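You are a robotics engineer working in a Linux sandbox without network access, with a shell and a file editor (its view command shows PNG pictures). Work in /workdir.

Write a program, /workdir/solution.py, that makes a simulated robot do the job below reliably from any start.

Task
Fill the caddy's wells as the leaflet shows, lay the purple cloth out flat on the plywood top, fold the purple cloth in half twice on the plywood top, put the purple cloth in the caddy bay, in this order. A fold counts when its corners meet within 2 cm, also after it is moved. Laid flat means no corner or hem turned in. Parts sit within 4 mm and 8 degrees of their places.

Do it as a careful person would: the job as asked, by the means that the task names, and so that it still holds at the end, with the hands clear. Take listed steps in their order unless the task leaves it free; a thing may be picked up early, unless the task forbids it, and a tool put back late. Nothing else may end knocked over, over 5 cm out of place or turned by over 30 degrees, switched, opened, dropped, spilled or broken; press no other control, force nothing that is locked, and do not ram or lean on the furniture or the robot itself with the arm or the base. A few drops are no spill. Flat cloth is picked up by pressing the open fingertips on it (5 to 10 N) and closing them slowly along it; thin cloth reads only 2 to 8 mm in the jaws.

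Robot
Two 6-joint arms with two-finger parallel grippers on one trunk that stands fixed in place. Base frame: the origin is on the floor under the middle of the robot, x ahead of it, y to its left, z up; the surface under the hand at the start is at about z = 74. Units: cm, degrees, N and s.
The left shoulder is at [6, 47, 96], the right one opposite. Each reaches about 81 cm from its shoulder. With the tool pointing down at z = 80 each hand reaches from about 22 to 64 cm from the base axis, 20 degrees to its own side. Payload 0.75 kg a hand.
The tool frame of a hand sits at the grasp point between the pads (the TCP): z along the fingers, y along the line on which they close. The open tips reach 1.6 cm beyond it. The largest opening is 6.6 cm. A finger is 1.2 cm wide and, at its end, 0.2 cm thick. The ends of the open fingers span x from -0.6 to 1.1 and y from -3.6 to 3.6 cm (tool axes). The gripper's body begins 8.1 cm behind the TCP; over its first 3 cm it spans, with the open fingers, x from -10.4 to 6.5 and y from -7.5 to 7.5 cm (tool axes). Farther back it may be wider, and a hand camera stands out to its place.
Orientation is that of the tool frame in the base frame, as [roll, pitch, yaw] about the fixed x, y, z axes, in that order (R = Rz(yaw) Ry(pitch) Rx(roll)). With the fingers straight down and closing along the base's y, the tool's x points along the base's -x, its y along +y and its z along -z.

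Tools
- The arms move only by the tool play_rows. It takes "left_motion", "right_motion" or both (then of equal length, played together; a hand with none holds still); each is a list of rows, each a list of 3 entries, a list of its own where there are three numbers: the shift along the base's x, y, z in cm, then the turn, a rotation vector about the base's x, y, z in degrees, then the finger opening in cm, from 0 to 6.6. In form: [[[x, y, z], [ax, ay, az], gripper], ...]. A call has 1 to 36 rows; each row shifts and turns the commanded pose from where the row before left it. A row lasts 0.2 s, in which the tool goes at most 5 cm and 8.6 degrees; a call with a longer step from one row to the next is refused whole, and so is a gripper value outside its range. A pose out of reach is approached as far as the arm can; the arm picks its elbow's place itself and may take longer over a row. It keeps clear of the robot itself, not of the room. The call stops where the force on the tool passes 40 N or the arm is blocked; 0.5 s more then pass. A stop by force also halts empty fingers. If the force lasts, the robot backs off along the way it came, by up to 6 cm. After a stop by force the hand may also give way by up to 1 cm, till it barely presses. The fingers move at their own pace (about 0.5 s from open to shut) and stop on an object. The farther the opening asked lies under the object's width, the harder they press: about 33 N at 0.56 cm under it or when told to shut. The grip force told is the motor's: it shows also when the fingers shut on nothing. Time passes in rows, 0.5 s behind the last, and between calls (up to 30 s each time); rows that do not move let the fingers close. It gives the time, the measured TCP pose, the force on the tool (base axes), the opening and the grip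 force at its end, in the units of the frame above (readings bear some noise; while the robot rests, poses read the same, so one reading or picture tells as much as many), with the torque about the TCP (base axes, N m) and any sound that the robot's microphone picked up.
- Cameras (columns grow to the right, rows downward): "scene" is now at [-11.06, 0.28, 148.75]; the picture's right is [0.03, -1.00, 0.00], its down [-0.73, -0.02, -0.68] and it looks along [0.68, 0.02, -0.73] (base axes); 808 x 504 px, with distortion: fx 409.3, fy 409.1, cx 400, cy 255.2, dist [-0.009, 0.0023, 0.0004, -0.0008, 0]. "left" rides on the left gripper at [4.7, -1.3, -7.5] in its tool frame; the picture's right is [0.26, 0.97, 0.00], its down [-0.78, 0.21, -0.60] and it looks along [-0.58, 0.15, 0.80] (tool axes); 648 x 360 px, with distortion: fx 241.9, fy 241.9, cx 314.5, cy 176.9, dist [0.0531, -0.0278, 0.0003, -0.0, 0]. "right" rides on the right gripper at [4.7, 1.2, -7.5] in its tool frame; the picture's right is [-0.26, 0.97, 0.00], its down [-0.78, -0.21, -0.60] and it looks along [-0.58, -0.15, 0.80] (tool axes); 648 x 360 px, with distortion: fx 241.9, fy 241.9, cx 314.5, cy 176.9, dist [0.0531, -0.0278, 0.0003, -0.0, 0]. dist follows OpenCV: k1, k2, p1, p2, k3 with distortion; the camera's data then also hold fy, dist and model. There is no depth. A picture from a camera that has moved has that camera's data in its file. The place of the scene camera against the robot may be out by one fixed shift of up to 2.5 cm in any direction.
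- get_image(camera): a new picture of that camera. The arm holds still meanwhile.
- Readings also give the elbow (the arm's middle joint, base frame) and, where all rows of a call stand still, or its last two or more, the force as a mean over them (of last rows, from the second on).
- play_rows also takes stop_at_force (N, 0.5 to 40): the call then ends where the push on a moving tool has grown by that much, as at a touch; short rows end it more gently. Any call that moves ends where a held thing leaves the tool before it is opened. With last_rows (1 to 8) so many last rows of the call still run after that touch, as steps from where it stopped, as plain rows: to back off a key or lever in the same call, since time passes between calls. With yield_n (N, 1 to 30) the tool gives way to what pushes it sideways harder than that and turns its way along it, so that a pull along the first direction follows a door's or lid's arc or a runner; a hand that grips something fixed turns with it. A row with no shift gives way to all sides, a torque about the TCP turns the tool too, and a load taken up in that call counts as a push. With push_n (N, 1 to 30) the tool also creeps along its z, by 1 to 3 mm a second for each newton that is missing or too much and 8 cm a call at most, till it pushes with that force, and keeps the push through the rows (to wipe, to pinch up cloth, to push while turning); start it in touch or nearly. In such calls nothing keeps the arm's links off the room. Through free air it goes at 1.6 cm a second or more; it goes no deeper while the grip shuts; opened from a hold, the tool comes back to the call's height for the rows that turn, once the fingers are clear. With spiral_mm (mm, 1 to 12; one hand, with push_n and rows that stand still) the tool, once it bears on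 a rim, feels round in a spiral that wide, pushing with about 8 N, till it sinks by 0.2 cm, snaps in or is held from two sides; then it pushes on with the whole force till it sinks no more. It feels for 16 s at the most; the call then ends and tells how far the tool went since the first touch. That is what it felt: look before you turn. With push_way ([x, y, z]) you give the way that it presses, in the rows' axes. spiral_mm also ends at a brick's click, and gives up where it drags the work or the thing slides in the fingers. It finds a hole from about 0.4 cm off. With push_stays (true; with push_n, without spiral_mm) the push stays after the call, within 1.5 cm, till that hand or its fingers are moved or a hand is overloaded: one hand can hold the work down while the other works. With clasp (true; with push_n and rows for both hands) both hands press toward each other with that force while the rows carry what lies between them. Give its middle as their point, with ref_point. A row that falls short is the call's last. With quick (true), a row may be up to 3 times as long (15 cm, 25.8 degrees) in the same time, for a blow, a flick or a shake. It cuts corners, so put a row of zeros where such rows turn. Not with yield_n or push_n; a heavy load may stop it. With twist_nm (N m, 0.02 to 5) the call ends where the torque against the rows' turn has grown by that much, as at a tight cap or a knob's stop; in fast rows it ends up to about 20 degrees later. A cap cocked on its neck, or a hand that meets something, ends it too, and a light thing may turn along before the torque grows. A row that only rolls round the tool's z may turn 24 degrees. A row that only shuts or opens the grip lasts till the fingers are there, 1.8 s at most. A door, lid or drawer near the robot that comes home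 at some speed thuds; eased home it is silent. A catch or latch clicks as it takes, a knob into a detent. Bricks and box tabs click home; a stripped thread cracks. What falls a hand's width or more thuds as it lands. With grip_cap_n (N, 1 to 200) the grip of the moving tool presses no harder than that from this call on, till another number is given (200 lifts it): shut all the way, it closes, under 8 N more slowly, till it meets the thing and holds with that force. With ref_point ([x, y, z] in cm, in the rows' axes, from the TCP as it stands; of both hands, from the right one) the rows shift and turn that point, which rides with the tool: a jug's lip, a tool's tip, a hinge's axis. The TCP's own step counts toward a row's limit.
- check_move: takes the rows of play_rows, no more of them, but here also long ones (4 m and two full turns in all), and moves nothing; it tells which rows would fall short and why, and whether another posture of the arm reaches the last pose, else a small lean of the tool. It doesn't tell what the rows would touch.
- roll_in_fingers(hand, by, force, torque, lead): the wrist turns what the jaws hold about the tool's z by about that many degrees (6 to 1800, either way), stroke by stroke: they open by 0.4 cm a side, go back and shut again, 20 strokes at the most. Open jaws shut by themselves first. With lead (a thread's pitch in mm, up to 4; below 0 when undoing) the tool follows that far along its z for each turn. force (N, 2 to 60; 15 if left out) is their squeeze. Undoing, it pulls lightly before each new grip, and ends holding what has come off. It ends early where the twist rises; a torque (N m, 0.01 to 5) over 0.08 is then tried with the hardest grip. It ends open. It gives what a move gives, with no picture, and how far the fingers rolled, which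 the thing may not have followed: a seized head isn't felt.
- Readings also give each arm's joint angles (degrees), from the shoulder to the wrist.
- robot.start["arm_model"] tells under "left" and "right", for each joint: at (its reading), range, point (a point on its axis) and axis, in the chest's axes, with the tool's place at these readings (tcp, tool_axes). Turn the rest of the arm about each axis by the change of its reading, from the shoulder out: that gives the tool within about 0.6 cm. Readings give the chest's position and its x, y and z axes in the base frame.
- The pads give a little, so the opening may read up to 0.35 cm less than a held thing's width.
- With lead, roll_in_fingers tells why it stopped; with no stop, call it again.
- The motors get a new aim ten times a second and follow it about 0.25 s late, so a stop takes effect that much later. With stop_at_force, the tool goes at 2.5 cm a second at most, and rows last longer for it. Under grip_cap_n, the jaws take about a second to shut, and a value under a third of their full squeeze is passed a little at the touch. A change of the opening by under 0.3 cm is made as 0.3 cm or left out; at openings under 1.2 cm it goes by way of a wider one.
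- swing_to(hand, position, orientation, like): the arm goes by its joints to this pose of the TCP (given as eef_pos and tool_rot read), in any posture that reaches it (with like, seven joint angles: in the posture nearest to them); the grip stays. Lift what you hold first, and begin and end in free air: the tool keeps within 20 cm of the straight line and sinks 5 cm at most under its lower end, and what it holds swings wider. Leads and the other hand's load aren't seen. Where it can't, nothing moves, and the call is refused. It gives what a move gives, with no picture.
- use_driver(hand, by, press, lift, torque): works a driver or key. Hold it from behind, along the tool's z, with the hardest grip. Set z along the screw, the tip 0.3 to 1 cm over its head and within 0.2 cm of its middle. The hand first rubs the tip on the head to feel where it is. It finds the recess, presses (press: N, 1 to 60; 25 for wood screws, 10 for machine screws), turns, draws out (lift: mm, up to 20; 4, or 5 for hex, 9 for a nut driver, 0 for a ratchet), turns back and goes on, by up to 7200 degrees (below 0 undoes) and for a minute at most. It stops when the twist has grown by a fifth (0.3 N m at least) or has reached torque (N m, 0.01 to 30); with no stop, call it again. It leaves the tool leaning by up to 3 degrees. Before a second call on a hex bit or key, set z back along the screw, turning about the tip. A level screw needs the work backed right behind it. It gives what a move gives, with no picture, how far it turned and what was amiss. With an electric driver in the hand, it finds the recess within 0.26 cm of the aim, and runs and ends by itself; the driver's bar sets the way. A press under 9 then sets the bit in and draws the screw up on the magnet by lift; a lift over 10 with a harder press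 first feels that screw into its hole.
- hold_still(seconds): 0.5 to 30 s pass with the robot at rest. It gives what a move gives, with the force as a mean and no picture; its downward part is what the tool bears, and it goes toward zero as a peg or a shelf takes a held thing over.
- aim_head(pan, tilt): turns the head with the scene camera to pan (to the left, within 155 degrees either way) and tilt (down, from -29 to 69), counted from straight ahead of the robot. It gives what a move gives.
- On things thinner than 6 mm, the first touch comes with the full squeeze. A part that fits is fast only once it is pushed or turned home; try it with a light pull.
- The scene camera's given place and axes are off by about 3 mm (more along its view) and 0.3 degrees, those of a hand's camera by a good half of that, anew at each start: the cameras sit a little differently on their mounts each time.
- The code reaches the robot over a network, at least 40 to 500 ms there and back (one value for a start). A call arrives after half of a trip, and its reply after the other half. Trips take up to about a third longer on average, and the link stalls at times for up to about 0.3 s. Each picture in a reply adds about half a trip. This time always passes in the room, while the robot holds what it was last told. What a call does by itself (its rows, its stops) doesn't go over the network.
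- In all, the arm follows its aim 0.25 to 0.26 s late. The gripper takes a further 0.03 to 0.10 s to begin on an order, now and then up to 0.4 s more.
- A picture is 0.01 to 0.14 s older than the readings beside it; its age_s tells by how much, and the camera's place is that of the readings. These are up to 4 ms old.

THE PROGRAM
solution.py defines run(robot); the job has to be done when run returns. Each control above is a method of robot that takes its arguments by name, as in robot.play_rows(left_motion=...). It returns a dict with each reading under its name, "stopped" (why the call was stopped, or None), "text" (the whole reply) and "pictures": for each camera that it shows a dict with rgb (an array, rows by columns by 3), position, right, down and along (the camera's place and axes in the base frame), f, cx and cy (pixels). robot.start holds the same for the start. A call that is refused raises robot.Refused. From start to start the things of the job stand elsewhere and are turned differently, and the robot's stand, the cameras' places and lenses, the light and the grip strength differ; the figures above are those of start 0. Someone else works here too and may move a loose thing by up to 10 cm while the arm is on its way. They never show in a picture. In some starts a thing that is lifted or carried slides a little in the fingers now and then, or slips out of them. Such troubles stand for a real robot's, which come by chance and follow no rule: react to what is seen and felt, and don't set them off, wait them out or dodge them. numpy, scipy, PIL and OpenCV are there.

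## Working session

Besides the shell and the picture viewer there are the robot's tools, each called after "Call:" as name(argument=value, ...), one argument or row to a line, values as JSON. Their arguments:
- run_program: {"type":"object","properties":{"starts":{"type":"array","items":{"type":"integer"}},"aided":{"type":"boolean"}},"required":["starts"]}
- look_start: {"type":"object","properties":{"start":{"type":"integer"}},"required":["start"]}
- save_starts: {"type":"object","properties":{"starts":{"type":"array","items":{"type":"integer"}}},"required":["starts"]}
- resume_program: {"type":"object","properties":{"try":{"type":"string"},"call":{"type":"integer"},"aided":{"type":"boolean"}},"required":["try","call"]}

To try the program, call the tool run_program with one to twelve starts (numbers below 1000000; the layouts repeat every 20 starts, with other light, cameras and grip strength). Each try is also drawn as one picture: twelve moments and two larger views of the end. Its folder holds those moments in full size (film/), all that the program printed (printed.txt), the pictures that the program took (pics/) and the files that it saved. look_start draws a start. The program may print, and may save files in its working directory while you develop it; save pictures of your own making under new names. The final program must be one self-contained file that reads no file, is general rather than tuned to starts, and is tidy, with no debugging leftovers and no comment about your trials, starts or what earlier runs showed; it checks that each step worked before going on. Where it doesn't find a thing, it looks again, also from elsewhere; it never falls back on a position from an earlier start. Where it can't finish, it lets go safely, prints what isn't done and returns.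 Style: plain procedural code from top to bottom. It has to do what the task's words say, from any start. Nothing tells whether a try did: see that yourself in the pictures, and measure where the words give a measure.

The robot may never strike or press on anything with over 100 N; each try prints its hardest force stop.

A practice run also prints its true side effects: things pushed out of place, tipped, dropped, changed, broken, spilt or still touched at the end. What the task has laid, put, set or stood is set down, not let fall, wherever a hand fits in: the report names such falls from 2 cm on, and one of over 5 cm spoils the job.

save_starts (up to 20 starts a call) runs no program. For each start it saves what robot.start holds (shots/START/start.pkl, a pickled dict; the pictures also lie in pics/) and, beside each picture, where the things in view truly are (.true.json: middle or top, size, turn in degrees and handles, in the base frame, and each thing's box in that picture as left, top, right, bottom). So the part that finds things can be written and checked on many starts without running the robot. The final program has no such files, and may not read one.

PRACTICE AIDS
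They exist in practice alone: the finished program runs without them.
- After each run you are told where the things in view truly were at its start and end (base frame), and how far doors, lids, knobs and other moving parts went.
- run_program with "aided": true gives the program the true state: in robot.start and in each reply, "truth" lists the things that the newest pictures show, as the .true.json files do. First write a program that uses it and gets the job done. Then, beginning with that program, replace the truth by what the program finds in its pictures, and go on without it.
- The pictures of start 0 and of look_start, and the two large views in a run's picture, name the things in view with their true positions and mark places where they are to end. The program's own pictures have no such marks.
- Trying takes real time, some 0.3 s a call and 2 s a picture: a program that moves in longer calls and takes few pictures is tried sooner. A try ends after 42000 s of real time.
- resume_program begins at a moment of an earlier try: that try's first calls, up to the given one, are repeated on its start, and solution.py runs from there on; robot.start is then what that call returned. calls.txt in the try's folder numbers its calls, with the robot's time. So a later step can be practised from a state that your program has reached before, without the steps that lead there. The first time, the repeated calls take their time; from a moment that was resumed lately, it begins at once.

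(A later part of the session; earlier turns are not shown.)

```bash
cd /workdir; cat src/ORDER; wc -l src/*.py; cat mk.sh; ls runs | tail -20
```

```text
base camera colours caddy items room partsee motion calib grasp fill clothsee touch flatten fold packet main
   189 src/base.py
   159 src/caddy.py
    76 src/calib.py
   139 src/camera.py
   140 src/clothsee.py
    47 src/colours.py
   146 src/dev.py
   366 src/fill.py
   379 src/flatten.py
    96 src/fold.py
   103 src/grasp.py
   119 src/items.py
    73 src/main.py
   283 src/motion.py
   239 src/packet.py
   191 src/partsee.py
   152 src/room.py
   160 src/touch.py
  3057 total
#!/bin/sh
# mk.sh exp.py : dev build
cd /workdir
cat $(for m in $(cat src/ORDER); do echo src/$m.py; done) src/dev.py "$@" > solution.py && python3 -m py_compile solution.py && wc -l solution.py
036_start62
036_start64
036_start66
036_start67
036_start72
037_start81
037_start82
037_start83
037_start84
037_start85
037_start87
037_start88
037_start89
037_start91
037_start92
037_start94
037_start96
038_start82
039_start82
040_start82
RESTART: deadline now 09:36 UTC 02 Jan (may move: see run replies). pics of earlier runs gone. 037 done
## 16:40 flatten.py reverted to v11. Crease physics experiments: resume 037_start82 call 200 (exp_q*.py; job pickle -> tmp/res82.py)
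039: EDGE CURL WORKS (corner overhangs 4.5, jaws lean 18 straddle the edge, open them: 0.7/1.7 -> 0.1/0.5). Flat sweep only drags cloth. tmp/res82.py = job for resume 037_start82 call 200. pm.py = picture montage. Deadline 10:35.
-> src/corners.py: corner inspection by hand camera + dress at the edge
```

```bash
cd /workdir; cat src/flatten.py
```

```text
# ------------------------------------------------- laying the cloth out flat

# Drawn along the top, the cloth rolls off the flaps that lie under its trailing side by this share of the way.
UNROLLING = 0.38
HOLD_INSET, ROOM_SIZE = 2.5, (100, 130)
ROOM_CORNER = np.array([0.0, -30.0])
CORNER_REACH, BLUNTEST, CURL_OPENING = 20.9, 0.8, 3.0


def as_complex(points):
    return np.asarray(points, float) @ [1, 1j]


def room_maps(job, in_view=True):
    """Over a grid of the top: by how much each place is out of bounds for the cloth, and for the fingers that draw it."""
    points = lattice(range(ROOM_SIZE[0]), range(ROOM_SIZE[1]), [0]) + at_height(ROOM_CORNER, job["table"])
    hidden = 0 if in_view else job["top"][:, 0].min() + 2.5 - near_edge(job)
    edge, leaflet = inside_top(job, points + [hidden, 0, 0]), leaflet_distance(job, points)
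    caddy = box_distance(caddy_local(job, points)[:, :2], -np.array(CADDY_HALF), CADDY_HALF)
    reach = np.linalg.norm((points - SHOULDER["left"])[:, :2], axis=1)
    parts = box_distance(caddy_local(job, points)[:, :2], (BAY_END, -CADDY_HALF[1]), CADDY_HALF)
    for_cloth = np.max([0.5 - edge, 1.5 - caddy, 2.5 - leaflet], 0)
    for_fingers = np.max([4.5 - edge, 4 - caddy, 7 - parts, 7 - leaflet, reach - 65, 25 - reach, NEAREST_X - points[:, 0]], 0)
    return [np.maximum(excess, 0).reshape(ROOM_SIZE) for excess in (for_cloth, for_fingers)]


def excess_at(room, places):
    x, y = places.real - ROOM_CORNER[0] + 0.5, places.imag - ROOM_CORNER[1] + 0.5
    return room[np.clip(x.astype(int), 0, ROOM_SIZE[0] - 1), np.clip(y.astype(int), 0, ROOM_SIZE[1] - 1)]


def holds_on(outline):
    """Places near the cloth's rim for a finger, and for every fifth degree sixteen of them that would push little cloth ahead."""
    places = outline - HOLD_INSET * normals_of(outline, 8)
    places = np.vstack([places[::3]] + [tip["xy"] + direction(tip["inward"]) * HOLD_INSET / math.sin(math.radians(max(tip["angle"], 50) / 2))
                                        for tip in tips_of(outline) for _ in range(3)])
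    places = places[depths_in(outline, places) > HOLD_INSET - 0.5]
    ways = np.array([direction(way) for way in range(0, 360, 5)])
    ahead = depths_in(outline[::4], (places[:, None] + 7.5 * ways).reshape(-1, 2)).reshape(-1, len(ways))
    pushed = ndimage.maximum_filter1d(ahead, 17, mode="wrap")
    table = []
    for way, excess in zip(ways, pushed.T):
        fit = np.flatnonzero(excess <= max(0, excess.min()))
        fit = fit[np.argsort(places[fit] @ turned(way, 90))]
        table.append(fit[np.linspace(0, len(fit) - 1, 16).round().astype(int)])
    return places, np.array(table)


def cloth_model(job, outline, was_flat, within=1.2):
    """The cloth as the planner sees it: rim points with their normals and what they lack, and holds, all from its middle.

    The robot's platform hides the near strip of the top; a cloth that was flat is taken to be so there."""
    seen = (outline[:, 0] > PLATFORM[1][0] + 6) | (inside_top(job, outline) > 1.2)
    squares = squares_for(outline, seen)
    lacks = np.array([ndimage.uniform_filter1d(lacks_of(outline, *square), 3, mode="wrap") for square in squares])
    lack = np.where(lacks.max(0) > np.where(seen, within, 12 if was_flat else 2), lacks.max(0), 0)
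    if not lack.any():
        corners = box_corners(*squares[0], (CLOTH_SIDE, CLOTH_SIDE))
        outline = np.linspace(corners, np.roll(corners, -1, 0), 120, endpoint=False, axis=1).reshape(-1, 2)
        lack, lacks = np.zeros(len(outline)), np.zeros((1, len(outline)))
    middle = middle_of(outline)
    rank = 10 * lack + np.linalg.norm(outline - middle, axis=1)
    picks = [group[np.argmax(rank[group])] for group in np.array_split(np.arange(len(outline)), 30)]
    places, table = holds_on(outline)
    rim, normal, holds = as_complex(outline[picks] - middle), as_complex(normals_of(outline)[picks]), as_complex(places - middle)
    under = (rim - holds[:, None]) / normal
    over_flap = np.abs(under - np.clip(under.real, 0, lacks[0, picks])) < 1.8
    pinned = (over_flap & (lacks[0, picks] > 2)) @ ((normal[:, None] / normal).real > 0.7)
    return {"middle": as_complex(middle), "square": squares[0], "lacks": lack, "rim": rim, "normal": normal, "lack": lack[picks],
            "holds": holds, "table": table, "beside": np.argmin(np.abs(under), 1), "unrolling": UNROLLING * np.where(pinned, 0.3, 1),
            "spread": 11.5 * (area_of(outline) / CLOTH_SIDE ** 2) ** 0.25}


def tried_slides(cloth, rooms, goal, period, plans):
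    """The cost of each plan of three slides (heading against the cloth, choice of hold, length), and each slide's ends and spin."""
    count = len(plans)
    middle, spin = np.full(count, cloth["middle"]), np.ones(count, complex)
    opened, cost, ends = np.zeros((count, len(cloth["rim"]))), np.zeros(count), []
    wanted = np.where(cloth["lack"] > 0, 1.2 * cloth["lack"] + 1.2, 0)
    for weight, (way, choice, length) in zip((1, 1, 2), plans.transpose(1, 2, 0)):
        index = cloth["table"][np.round(way / 5).astype(int) % 72, np.clip(choice * 16, 0, 15).astype(int)]
        length = np.where(length > 2, length, 0)
        rim = cloth["rim"] + cloth["normal"] * np.minimum(opened, cloth["lack"])
        hold = cloth["holds"][index] + (rim - cloth["rim"])[np.arange(count), cloth["beside"][index]]
        pull, start = spin * np.exp(1j * np.radians(way)), middle + spin * hold
        off, first, travel = np.angle(spin * hold / pull), spin, 0
        for share in (1 / 3, 2 / 3, 1):
            before, facing = middle[:, None] + spin[:, None] * rim, spin[:, None] * cloth["normal"]
            swung = 2 * np.arctan(np.tan(off / 2) * np.exp(-share * length * np.abs(hold) / (np.abs(hold) ** 2 + cloth["spread"] ** 2)))
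            finger, spin = start + pull * length * share, first * np.exp(1j * (swung - off))
            middle = finger - spin * hold
            after = middle[:, None] + spin[:, None] * rim
            travel = travel - ((after - before) * facing.conj()).real
            outside = excess_at(rooms[0], after).max(1)
            cost += 0.15 * outside + 0.15 * outside ** 2 + 10 * (length > 0) * excess_at(rooms[1], finger)
        opened += cloth["unrolling"][index] * np.maximum(travel - 3, 0)
        left = np.sqrt(np.maximum(wanted - opened, 0)).sum(1)
        astray = (np.abs(middle + spin * (as_complex(cloth["square"][0]) - cloth["middle"]) - as_complex(goal[0]))
                  + 0.3 * np.abs(wrap(cloth["square"][1] + np.degrees(np.angle(spin)) - goal[1], period)))
        cost += (length > 0) * (0.5 + 0.02 * length + 10 * excess_at(rooms[1], start))
        cost += weight * (left + 0.02 * astray) if wanted.any() else astray * (0.1 if weight == 1 else 1.0)
        ends.append(np.c_[start, finger, spin])
    return cost + 1000 * (plans[:, 0, 2] <= 2), ends


def best_slide(job, cloth, goal, period=90):
    """Start, end and spin of the first slide of the best plan, which is bred from random ones."""
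    rooms, chance = room_maps(job, cloth["lacks"].any()), np.random.default_rng(int(10 * job["time"]))
    plans = chance.random((15000, 3, 3)) * [360, 1, 40] - [0, 0, 4]
    plans[::2, 2, 2] = plans[::4, 1, 2] = 0
    for width in (1.0, 1.0, 0.7, 0.7, 0.5, 0.3, 0.2, 0.1):
        parents = plans[np.argsort(tried_slides(cloth, rooms, goal, period, plans)[0])[:int(30 + 400 * width)]]
        plans = parents[chance.integers(len(parents), size=5000)]
        plans += chance.normal(size=plans.shape) * [20, 0.25, 5] * width * (chance.random((5000, 3, 1)) < 0.7)
        fresh = chance.random((5000, 3)) < 0.15 * width
        plans[fresh] = chance.random((fresh.sum(), 3)) * [360, 1, 40] - [0, 0, 4]
        plans = np.vstack([parents, plans])
    cost, ends = tried_slides(cloth, rooms, goal, period, plans)
    job["plan"] = [e[np.argmin(cost)] for e in ends]  # DEV
    note("plan", cost.min(), [e.round(0).tolist() for e in job["plan"]])
    start, end, spin = ends[0][np.argmin(cost)]
    return np.array([start.real, start.imag]), np.array([end.real, end.imag]), np.angle(spin, deg=True)


def closer_tip(job, tip):
    """The tip of the cloth as the left hand's camera sees it; None if there is none near its place."""
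    rot = pinch_rot(job, "left", tip["xy"], tip["inward"], range(0, 360, 30))[1]
    outline, seen, _ = close_outline(job, "left", tip["xy"], 21, rot)
    tips = [(np.linalg.norm(near["xy"] - tip["xy"]) + abs(wrap(near["inward"] - tip["inward"])) / 20 + near["angle"] / 50, near)
            for near in (tips_of(outline, 3, 150) if seen.any() else []) if seen[near["index"]]]
    cost, near = min(tips, key=lambda choice: choice[0], default=(np.inf, None))
    note("closer", cost, near and near["xy"] - tip["xy"])
    return near if cost < 12 else None


def pinch_tip(job, tip):
    """Pinch the cloth just inside a tip, wider and farther in each time. Gives the hand's orientation if it holds, else None."""
    inward = direction(tip["inward"])
    cost, rot = pinch_rot(job, "left", tip["xy"] + 3 * inward, tip["inward"], range(0, 360, 15))
    for opening in (4.6, 5.6, FULL_OPEN) if cost < 90 else ():
        pose = tip_pose(job, tip["xy"] + inward * (opening / 2 + 0.6), 0, rot)
        move(job, "left", [raised(pose, 4), raised(pose, 0.2)], opening, step=3)
        if gather(job, ["left"], 6):
            return rot
        move(job, "left", [raised(pose, 3)])
    move(job, "left", [raised(aimed_pose(job, "left"), 6)], FULL_OPEN)
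    return None


def hang_and_lay(job, tip):
    """Lift the cloth by a tip till it hangs free, and draw it out on the top with its flaps underneath. Gives where the tip was left."""
    tip = closer_tip(job, tip)
    rot = None if tip is None else pinch_tip(job, tip)
    if rot is None:
        return None
    azimuth = wrap(180 + heading(-rot[:, 0]) - tip["inward"])
    way = direction(0 if abs(azimuth) <= 90 else 180)
    laying = tool_rot(wrap(azimuth, 180))
    middle = np.array([np.clip(job["top"][:, 0].min() + 24, 47, 53), job["top"][:, 1].max() - 15])
    path = [reaching_pose(job, "left", fingertips(job, "left")[:2], 16, rot)]
    path += [reaching_pose(job, "left", middle + way * far, height, laying) for far, height in ((-23.5, 39), (-4.5, 21), (14.5, 3), (17.5, 1))]
    note("lay", way, middle, [round(joint_margin(joints_at(job, "left", *p))) for p in path])
    held = carry(job, {"left": path}, step=4.2)
    let_go(job, ["left"], way, 3.5)
    return middle + 17.5 * way if held else None


def best_tip(job, outline, last, aside):
    """The tip to lift the cloth by: sharp, within reach, and far from where it was last held or else from its middle.

    With aside, it is the one farthest from the cloth's longest chord instead."""
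    anchor = middle_of(outline) - 3 if last is None else last
    room, tips = room_maps(job)[1], tips_of(outline, bluntest=175)
    first = outline[np.argmax(np.linalg.norm(outline - middle_of(outline), axis=1))]
    across = turned(unit(outline[np.argmax(np.linalg.norm(outline - first, axis=1))] - first), 90)
    return max(tips, key=lambda tip: (2 * abs((tip["xy"] - first) @ across) if aside else np.linalg.norm(tip["xy"] - anchor))
               - tip["angle"] / 20 - 3 * excess_at(room, as_complex([tip["xy"] + 3 * direction(tip["inward"])]))[0])


def tuck_of(outline, cloth, aim):
    """Of the stretches of the rim that are turned in, the one that faces most nearly toward aim: its heading, middle and width."""
    normals, ways, lacks = as_complex(normals_of(outline)), np.arange(0, 360, 3), cloth["lacks"]
    shares = np.exp(-(wrap(np.angle(normals, deg=True) - ways[:, None]) / 15) ** 2) * lacks ** 2
    weights = shares.sum(1)
    peaks = np.flatnonzero((weights == ndimage.maximum_filter1d(weights, 15, mode="wrap")) & (weights > 0.4 * weights.max()))
    share = shares[peaks[np.argmin(np.abs(wrap(ways[peaks] - aim)))]]
    facing, middle = np.angle(share @ normals, deg=True), middle_of(outline)
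    far = np.average(outline - middle, 0, share) @ direction(facing)
    return facing, middle + far * direction(facing), lacks[share > 0.2 * share.max()].max()


def corner_of(outline, cloth, aim):
    """Of the corners of the cloth's square, the one that points most nearly toward aim: its heading, place and no width."""
    middle, yaw = cloth["square"]
    facing = aim + wrap(yaw + 45 - aim, 90)
    return facing, middle + CORNER_REACH * direction(facing), 0.0


def bring_to_edge(job, outline, part_of, aim):
    """Slide the cloth till the part of its rim that now faces toward aim faces the top's left edge from near by.

    Gives that part's heading, place and width, and the outline; or None."""
    x = max(near_edge(job) + 23, 45)
    goal = np.array([x, left_edge(job, x) - 5])
    for _ in range(7):
        cloth = cloth_model(job, outline, False, 0.8)
        if part_of is tuck_of and not cloth["lack"].any():
            break
        aim, place, width = part_of(outline, cloth, aim)
        note("tuck", aim, place, width, "goal", goal)
        if abs(wrap(aim - 90)) < 22 and np.linalg.norm(place - goal) < 6.5:
            return aim, place, width, outline
        start, end, spin = best_slide(job, dict(cloth, lack=0 * cloth["lack"], square=(place, aim)), (goal, 90), 360)
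        slide(job, start, end)
        aim, outline = aim + spin, look_at_cloth(job)
        if outline is None:
            break
        _see(job, area_of(outline) / 900, 0, -1)  # DEV
    return None


def open_over_edge(job, outline, aim):
    """Push a tucked stretch of the rim over the top's left edge, let it drop open there, and draw the cloth back."""
    brought = bring_to_edge(job, outline, tuck_of, aim)
    if brought is not None:
        aim, place, width, outline = brought
        start = place - direction(aim) * (np.clip(width, 2, 7) + 6.1)
        end = np.array([place[0], left_edge(job, place[0]) - 2.3])
        shove(job, start, aim - 90, wrap(90 - aim), end, np.clip(width - 1, 4, 6))
        opposite = end - [0, np.max((start - outline) @ direction(aim)) - 4]
        slide(job, opposite, opposite - [0, 20])


def corner_view(job, corner, azimuths):
    """The handiest pose from which the left hand's camera sees a corner aslant, looking along one of these azimuths; or None."""
    views = []
    for azimuth in azimuths:
        for distance, tilt in ((23, 22), (29, 22), (35, 22), (29, 32)):
            pose = viewing_pose(job, "left", at_height(corner, job["table"]), distance, tool_rot(azimuth, tilt))
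            q = joints_at(job, "left", *pose)
            if joint_margin(q) > 2 and clearance(job, pose[0] + hand_points(FULL_OPEN) @ pose[1].T).min() > 2.5:
                views.append((distance + 0.3 * tilt + 0.05 * np.abs(q - job["left"]["q"]).max(), pose))
    return min(views, key=lambda view: view[0], default=(0, None))[1]


def meeting_of_hems(points, corner, inward):
    """Where the two hems meet, of which these points show the straight parts, and the direction into the cloth there; or None."""
    for width in (2.5, 0.8):
        starts, ways = [], []
        for along in (inward - 45, inward + 45):
            local = turned(points - corner, -along)
            local = local[(np.abs(local[:, 1]) < width) & (local[:, 0] > 4.3) & (local[:, 0] < 13)]
            if len(local) < 10:
                return None
            middle = local.mean(0)
            slope = (local[:, 0] - middle[0]) @ local[:, 1] / (np.sum((local[:, 0] - middle[0]) ** 2) + 10)
            starts.append(corner + turned(middle, along))
            ways.append(turned(unit([1, slope]), along))
        corner = starts[0] + ways[0] * np.linalg.solve(np.c_[ways[0], -ways[1]], starts[1] - starts[0])[0]
        inward = heading(ways[0] + ways[1])
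    return corner, inward


def look_at_corner(job, corner, inward, turns):
    """Look at a corner, turned by one of these angles from its inward direction.

    Gives where its hems meet, the direction inward, how far the tip falls short of there, and the picture; or None."""
    pose = corner_view(job, corner + 2 * direction(inward), inward + np.array(turns))
    if pose is None:
        return None
    cross_to(job, "left", pose, FULL_OPEN, rest=2)
    resync(job, ["left"])
    outline, seen, cam = outline_in_hand(job, "left")
    met = meeting_of_hems(outline[seen], corner, inward)
    if met is None:
        return None
    gaps = np.linalg.norm(outline - met[0], axis=1)
    note("corner", met[0], met[1], "short", gaps.min(), "view", wrap(heading(-pose[1][:, 0]) - inward), seen[np.argmin(gaps)]); _corner_truth(job, met[0])
    return (*met, gaps.min(), cam) if seen[np.argmin(gaps)] else None


def corner_faults(job, middle, yaw):
    """Look at the corners from outside or from the side, where a raised tip falls short like one that is turned in.

    Gives the heading of the first such corner, or None; and whether all that were looked for were seen."""
    all_seen = True
    for facing in sorted(yaw + 45 + 90 * np.arange(4), key=lambda facing: abs(wrap(facing - 90))):
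        corner = middle + CORNER_REACH * direction(facing)
        on_top = min(corner[0] - near_edge(job), inside_top(job, corner)) > -2
        sight = look_at_corner(job, corner, facing + 180, range(-90, 91, 15)) if on_top else None
        all_seen &= sight is not None
        if sight is not None and sight[2] > BLUNTEST:
            return facing, all_seen
    return None, all_seen


def curl_down(job, x, edge):
    """Draw the corner that hangs over the top's edge back with one fingertip, while the other bends it down along the top's side."""
    rot = rot_x(-18) @ tool_rot(0)
    poses = [(np.array([x, edge + out, job["table"] + high]) - rot @ (TIP + [0, CURL_OPENING / 2, 0]), rot)
             for out, high in ((-2.5, 6), (-2, 1), (1, 0.3), (1, -0.7))]
    cross_to(job, "left", poses[0], CURL_OPENING, rest=2)
    resync(job, ["left"])
    move(job, "left", poses[1:2], step=2)
    arrive(job, {"left": poses[2]}, 0.25, 2, step=1)
    move(job, "left", poses[3:], step=0.5)
    stroke(job, ["left"], 6, CURL_OPENING, [0, -1.0, 0])
    _curling(job, edge)  # DEV
    stroke(job, ["left"], 6, FULL_OPEN, rot[:, 1] * (CURL_OPENING - FULL_OPEN) / 2 - [0, 0.7, 0])
    _curling(job, edge)  # DEV
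    pose = aimed_pose(job, "left")
    move(job, "left", [(pose[0] + [0, 1, 2], rot), raised(pose, 8)], rest=2)
    resync(job, ["left"])


def dress_corner(job, outline, aim):
    """Take the crease out of the corner that points toward aim by bending it back over the top's left edge."""
    brought = bring_to_edge(job, outline, corner_of, aim)
    sight = brought and look_at_corner(job, brought[1], brought[0] + 180, (180, 165, 195))
    if sight:
        corner, inward, _, cam = sight
        edge = edge_in_hand(job, cam, corner[0], 3)
        end = np.array([corner[0], edge - 2.3])
        shove(job, corner + 9.3 * direction(inward), wrap(inward + 90), wrap(-90 - inward), end, 2.3)
        curl_down(job, corner[0], edge)
        opposite = end - [0, 2 * CORNER_REACH - 11]
        slide(job, opposite, opposite - [0, 12])


def only_corners_lack(outline, cloth):
    corners = box_corners(*cloth["square"], (CLOTH_SIDE, CLOTH_SIDE))
    lacking = outline[cloth["lacks"] > 0] if cloth["lacks"].any() else corners
    return cloth["lacks"].max() < 3.5 and np.linalg.norm(lacking[:, None] - corners, axis=2).min(1).max() < 8


def lay_flat(job, goal):
    """Open the cloth out and bring it to where it can be folded. Gives its middle and yaw there, or None."""
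    least, idle, lays, last, lack, cures, dressings, sharp, leeway = np.inf, 0, 0, None, np.inf, 0, 0, False, 9
    for _ in range(70):
        if job["time"] > DEV_LIMIT: return None  # DEV
        outline = look_at_cloth(job)
        if outline is None:
            return None
        share = area_of(outline) / CLOTH_SIDE ** 2
        span = 2 * cv2.minEnclosingCircle(outline.astype(np.float32))[1]
        _see(job, share, span, idle)  # DEV
        stuck = idle >= (2 if share < 0.55 else 3 if share < 0.76 else 7)
        if stuck or share < 0.28 or (0 <= lays < 3 and share < 0.55 and span < 37):
            last = hang_and_lay(job, best_tip(job, outline, last, stuck and share < 0.6))
            least, idle, lays, lack, cures, sharp = np.inf, 0, max(lays, 0) + 1, np.inf, 0, False
            continue
        cloth = cloth_model(job, outline, lack == 0, 1.6 if lack == 0 else min(1.1 + 0.12 * cures, 1.35))
        sharp = sharp and not cloth["lack"].any()
        if not sharp and dressings < 6 and only_corners_lack(outline, cloth):
            facing, sharp = corner_faults(job, *cloth["square"])
            note("FAULT", facing, sharp)
            if facing is not None:
                dress_corner(job, outline, facing)
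                least, idle, lack, dressings, sharp = np.inf, 0, np.inf, dressings + 1, False
                continue
            if sharp:
                cloth = cloth_model(job, outline, True, 1.8)
        lack = np.sqrt(cloth["lack"]).sum()
        note("lack", lack, cloth["lack"].max(), cloth["square"])
        if lack == 0:
            note("place", cloth["square"][0] - goal[0], cloth["square"][1], place_cost(job, *cloth["square"]), goal[2], leeway)
            if place_cost(job, *cloth["square"]) < goal[2] + leeway:
                return cloth["square"]
            leeway = min(leeway + 2, 25)
        idle = 0 if lack < (0.88 if share > 0.6 else 0.94) * least or lack == 0 else idle + 1
        least, lays, last = min(least, lack), -1, None
        if idle >= (1 if cures else 2) and share > 0.76 and cloth["lack"].max() < (10.5 if share > 0.82 else 6.5):
            open_over_edge(job, outline, -90 if cures else 90)
            cures += 1
        else:
            slide(job, *best_slide(job, cloth, goal)[:2])
    return None
```

```bash
cd /workdir; cat src/touch.py
```

```text
# ------------------------------------------------------ touching the cloth

THINNEST_HOLD, NEAREST_X, SHOVE_OPENING = 0.08, 27.0, 4.0
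DOWNWARD = [0, 0, -1]


def fingertips(job, hand):
    pos, rot = tool_pose(job, hand)
    return pos + rot @ TIP


def holds_cloth(job, hands):
    return all(job[hand]["opening"] > THINNEST_HOLD for hand in hands)


def tip_pose(job, xy, height, rot):
    """The pose with the fingertips' lower edge at this height over the top."""
    return at_height(xy, job["table"] + height + 0.5 * abs(rot[2, 0])) - rot @ TIP, rot


def reaching_pose(job, hand, xy, height, rot):
    """The same, with the tool leaning to or from the shoulder as far as the arm's reach demands."""
    axis = np.cross(at_height(unit(xy - SHOULDER[hand][:2]), 0), UP)
    best = (-np.inf,)
    for lean in sorted(range(-30, 88, 3), key=abs):
        pose = tip_pose(job, xy, height, rot_vec(axis * lean) @ rot)
        best = max(best, (joint_margin(joints_at(job, hand, *pose)), pose), key=lambda choice: choice[0])
        if best[0] > 1:
            break
    return best[1]


def awkwardness(job, hand, pose, opening):
    """Grows as a pose on the top gets near the joints' bounds, or the hand near anything but the cloth."""
    q = joints_at(job, hand, *pose)
    if joint_margin(q) < -2:
        return 200 - joint_margin(q)
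    points = pose[0] + hand_points(opening) @ pose[1].T
    body = points[-len(BODY_POINTS):]
    room = min(clearance(job, points).min(), caddy_distance(job, points).min(),
               np.maximum(body[:, 2] - job["table"], -inside_top(job, body)).min() - 1)
    return (0.03 * abs(q[5]) + 15 * max(0, 0.5 - joint_margin(q)) + 60 * max(0, 0.8 - room)
            + 4 * max(0, PLATFORM[1][0] - points[:, 0].min()))


def pinch_rot(job, hand, xy, azimuth, swings=(0,)):
    """The cost and the orientation of the best pinch at xy; it raises a ridge along azimuth, or one of the swings from it."""
    best = (np.inf,)
    for cost, swing, tilt in sorted((0.6 * abs(wrap(swing, 180)) + 0.5 * abs(tilt), swing, tilt)
                                    for swing in swings for tilt in range(-32, 41, 4)):
        if cost < best[0]:
            rot = tool_rot(azimuth + swing, tilt)
            best = min(best, (cost + awkwardness(job, hand, tip_pose(job, xy, 0, rot), FULL_OPEN), rot), key=lambda choice: choice[0])
    return best


def touch_down(job, poses, opening, tolerance):
    """Lower the open fingertips to just over these poses, again and again until they are true along their line of closing."""
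    move_together(job, {hand: [raised(backed(pose, 2), 3)] for hand, pose in poses.items()}, dict.fromkeys(poses, opening), rest=1)
    aims = dict(poses)
    for _ in range(4):
        move_together(job, {hand: [raised(pose, 2), raised(pose, 0.6)] for hand, pose in aims.items()}, step=1.5, rest=2)
        misses = {hand: tool_pose(job, hand)[0] - pose[0] for hand, pose in poses.items()}
        note("touch", [miss.round(2).tolist() for miss in misses.values()])
        if all(abs(misses[hand] @ pose[1][:, 1]) < tolerance and np.linalg.norm(misses[hand][:2]) < 4 * tolerance for hand, pose in poses.items()):
            break
        aims = {hand: (pos - 0.8 * misses[hand] * [1, 1, 0], rot) for hand, (pos, rot) in aims.items()}


def stroke(job, hands, force, goal, drift=(0, 0, 0)):
    """Press the fingertips on the cloth and open or close them slowly along it, while the hand goes on by drift. Gives why it stopped early, or None."""
    opening = job[hands[0]]["grip"]
    grips = np.linspace(opening, goal, 2 + int(abs(opening - goal)))[1:]
    rows = [(np.array(drift) / len(grips), np.zeros(3), grip) for grip in grips]
    return play_together(job, dict.fromkeys(hands, still_rows(opening, 1 + force // 2) + rows + still_rows(goal, 1)),
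                         push_n=force, push_way=DOWNWARD, grip_cap_n=200)


def lift_off(job, poses):
    """A press leaves the hands told to be deeper than they are: raise them to these poses till that has run out."""
    for _ in range(4):
        move_together(job, {hand: [pose] for hand, pose in poses.items()}, step=2.5, rest=2)
        low = max(pose[0][2] - tool_pose(job, hand)[0][2] for hand, pose in poses.items())
        note("lifted", [(tool_pose(job, hand)[0] - pose[0]).round(1).tolist() for hand, pose in poses.items()])
        resync(job, poses)
        if low < 0.7:
            break


def gather(job, hands, force):
    """Pinch up the cloth between the open fingertips. Gives whether they hold it."""
    if stroke(job, hands, force, 0.0):
        play_together(job, dict.fromkeys(hands, still_rows(0, 2)))
    note("gathered", [(fingertips(job, h).round(2).tolist(), job[h]["opening"], job[h]["force"].tolist()) for h in hands])
    return holds_cloth(job, hands)


def carry(job, paths, **options):
    """Move hands that hold the cloth, going on where only a part of it has slid out. Gives whether they still hold it."""
    for _ in range(4):
        if not move_together(job, paths, **options) or not holds_cloth(job, paths):
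            break
        hand = next(iter(paths))
        places = np.array([pos for pos, _ in paths[hand]])
        far = np.linalg.norm(places - tool_pose(job, hand)[0], axis=1)
        near = int(np.argmin(far))
        passed = near + 1 < len(far) and far[near + 1] < np.linalg.norm(places[near + 1] - places[near])
        paths = {hand: path[near + passed:] for hand, path in paths.items()}
    note("carried", [(fingertips(job, h).round(1).tolist(), job[h]["opening"]) for h in paths])
    return holds_cloth(job, paths)


def let_go(job, hands, way, opening):
    """Open the fingers a little and draw them off the cloth, upward and along way."""
    play_together(job, {hand: still_rows(opening, 2) for hand in hands})
    poses = {hand: aimed_pose(job, hand) for hand in hands}
    paths = {hand: [reaching_pose(job, hand, (pos + rot @ TIP)[:2] + way * far, (pos + rot @ TIP)[2] - job["table"] + high, rot)
                    for far, high in ((0.5, 2.2), (1.5, 5), (1.5, 10))] for hand, (pos, rot) in poses.items()}
    if move_together(job, paths, step=2.5):
        move_together(job, {hand: path[-1:] for hand, path in paths.items()}, step=2.5)


def slide(job, start, end, hand="left", height=0.1):
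    """Press a hand's shut fingers on the cloth at start, where it is this high, and draw it along to end."""
    places = np.linspace(start, end, 4)
    paths = [[reaching_pose(job, hand, xy, height, tool_rot(azimuth)) for xy in places] for azimuth in range(-120, 121, 30)]
    path = min(paths, key=lambda poses: sum(awkwardness(job, hand, pose, 0) for pose in poses))
    cross_to(job, hand, reaching_pose(job, hand, start, height + 7, path[0][1]), 0)
    move(job, hand, [raised(path[0], 2.5), path[0]], step=2.5)
    move(job, hand, [path[0]] * 2 + path, step=2.8, rest=1, push_n=6, push_way=DOWNWARD)
    note("slid", fingertips(job, hand) - at_height(end, job["table"]))
    pos, rot = aimed_pose(job, hand)
    move(job, hand, [reaching_pose(job, hand, (pos + rot @ TIP)[:2], height + higher, rot) for higher in (3, 9)])


def shove(job, start, yaw, swing, end, back=0.0):
    """Press the left hand's open fingertips on the cloth at start, turn it by swing and push it to end, and then back by so much."""
    azimuths = [yaw + 90 + flip + np.linspace(0, swing, 2 + int(abs(swing) / 40)) for flip in (0, -180)]
    paths = [[tip_pose(job, start, 0.3, tool_rot(azimuth)) for azimuth in turn] + [tip_pose(job, end, 0.3, tool_rot(turn[-1]))]
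             for turn in azimuths]
    path = min(paths, key=lambda poses: sum(awkwardness(job, "left", pose, SHOVE_OPENING) for pose in poses))
    pressing = {"step": 2.2, "turn": 8.3, "rest": 2, "push_n": 12, "push_way": DOWNWARD}
    cross_to(job, "left", raised(path[0], 6), SHOVE_OPENING)
    move(job, "left", [raised(path[0], 2.5), path[0]], step=2.5, rest=1)
    goal = fingertips(job, "left")[:2] + end - start
    move(job, "left", [path[0]] * 3 + path, **pressing)
    short = at_height(goal - fingertips(job, "left")[:2], 0)
    if abs(short[1]) > 0.2:
        pos, rot = aimed_pose(job, "left")
        move(job, "left", [(pos + short, rot)], **pressing)
    note("shoved", short, goal - fingertips(job, "left")[:2], vec_rot(tool_pose(job, "left")[1] @ path[-1][1].T))
    if back:
        _flaps(job, "over", ["left"], 0, True)  # DEV
        pos, rot = aimed_pose(job, "left")
        move(job, "left", [(pos - [0, back, 0], rot)], **pressing)
    pose = aimed_pose(job, "left")
    move(job, "left", [raised(pose, 3), raised(pose, 9)], rest=2)
    resync(job, ["left"])
```

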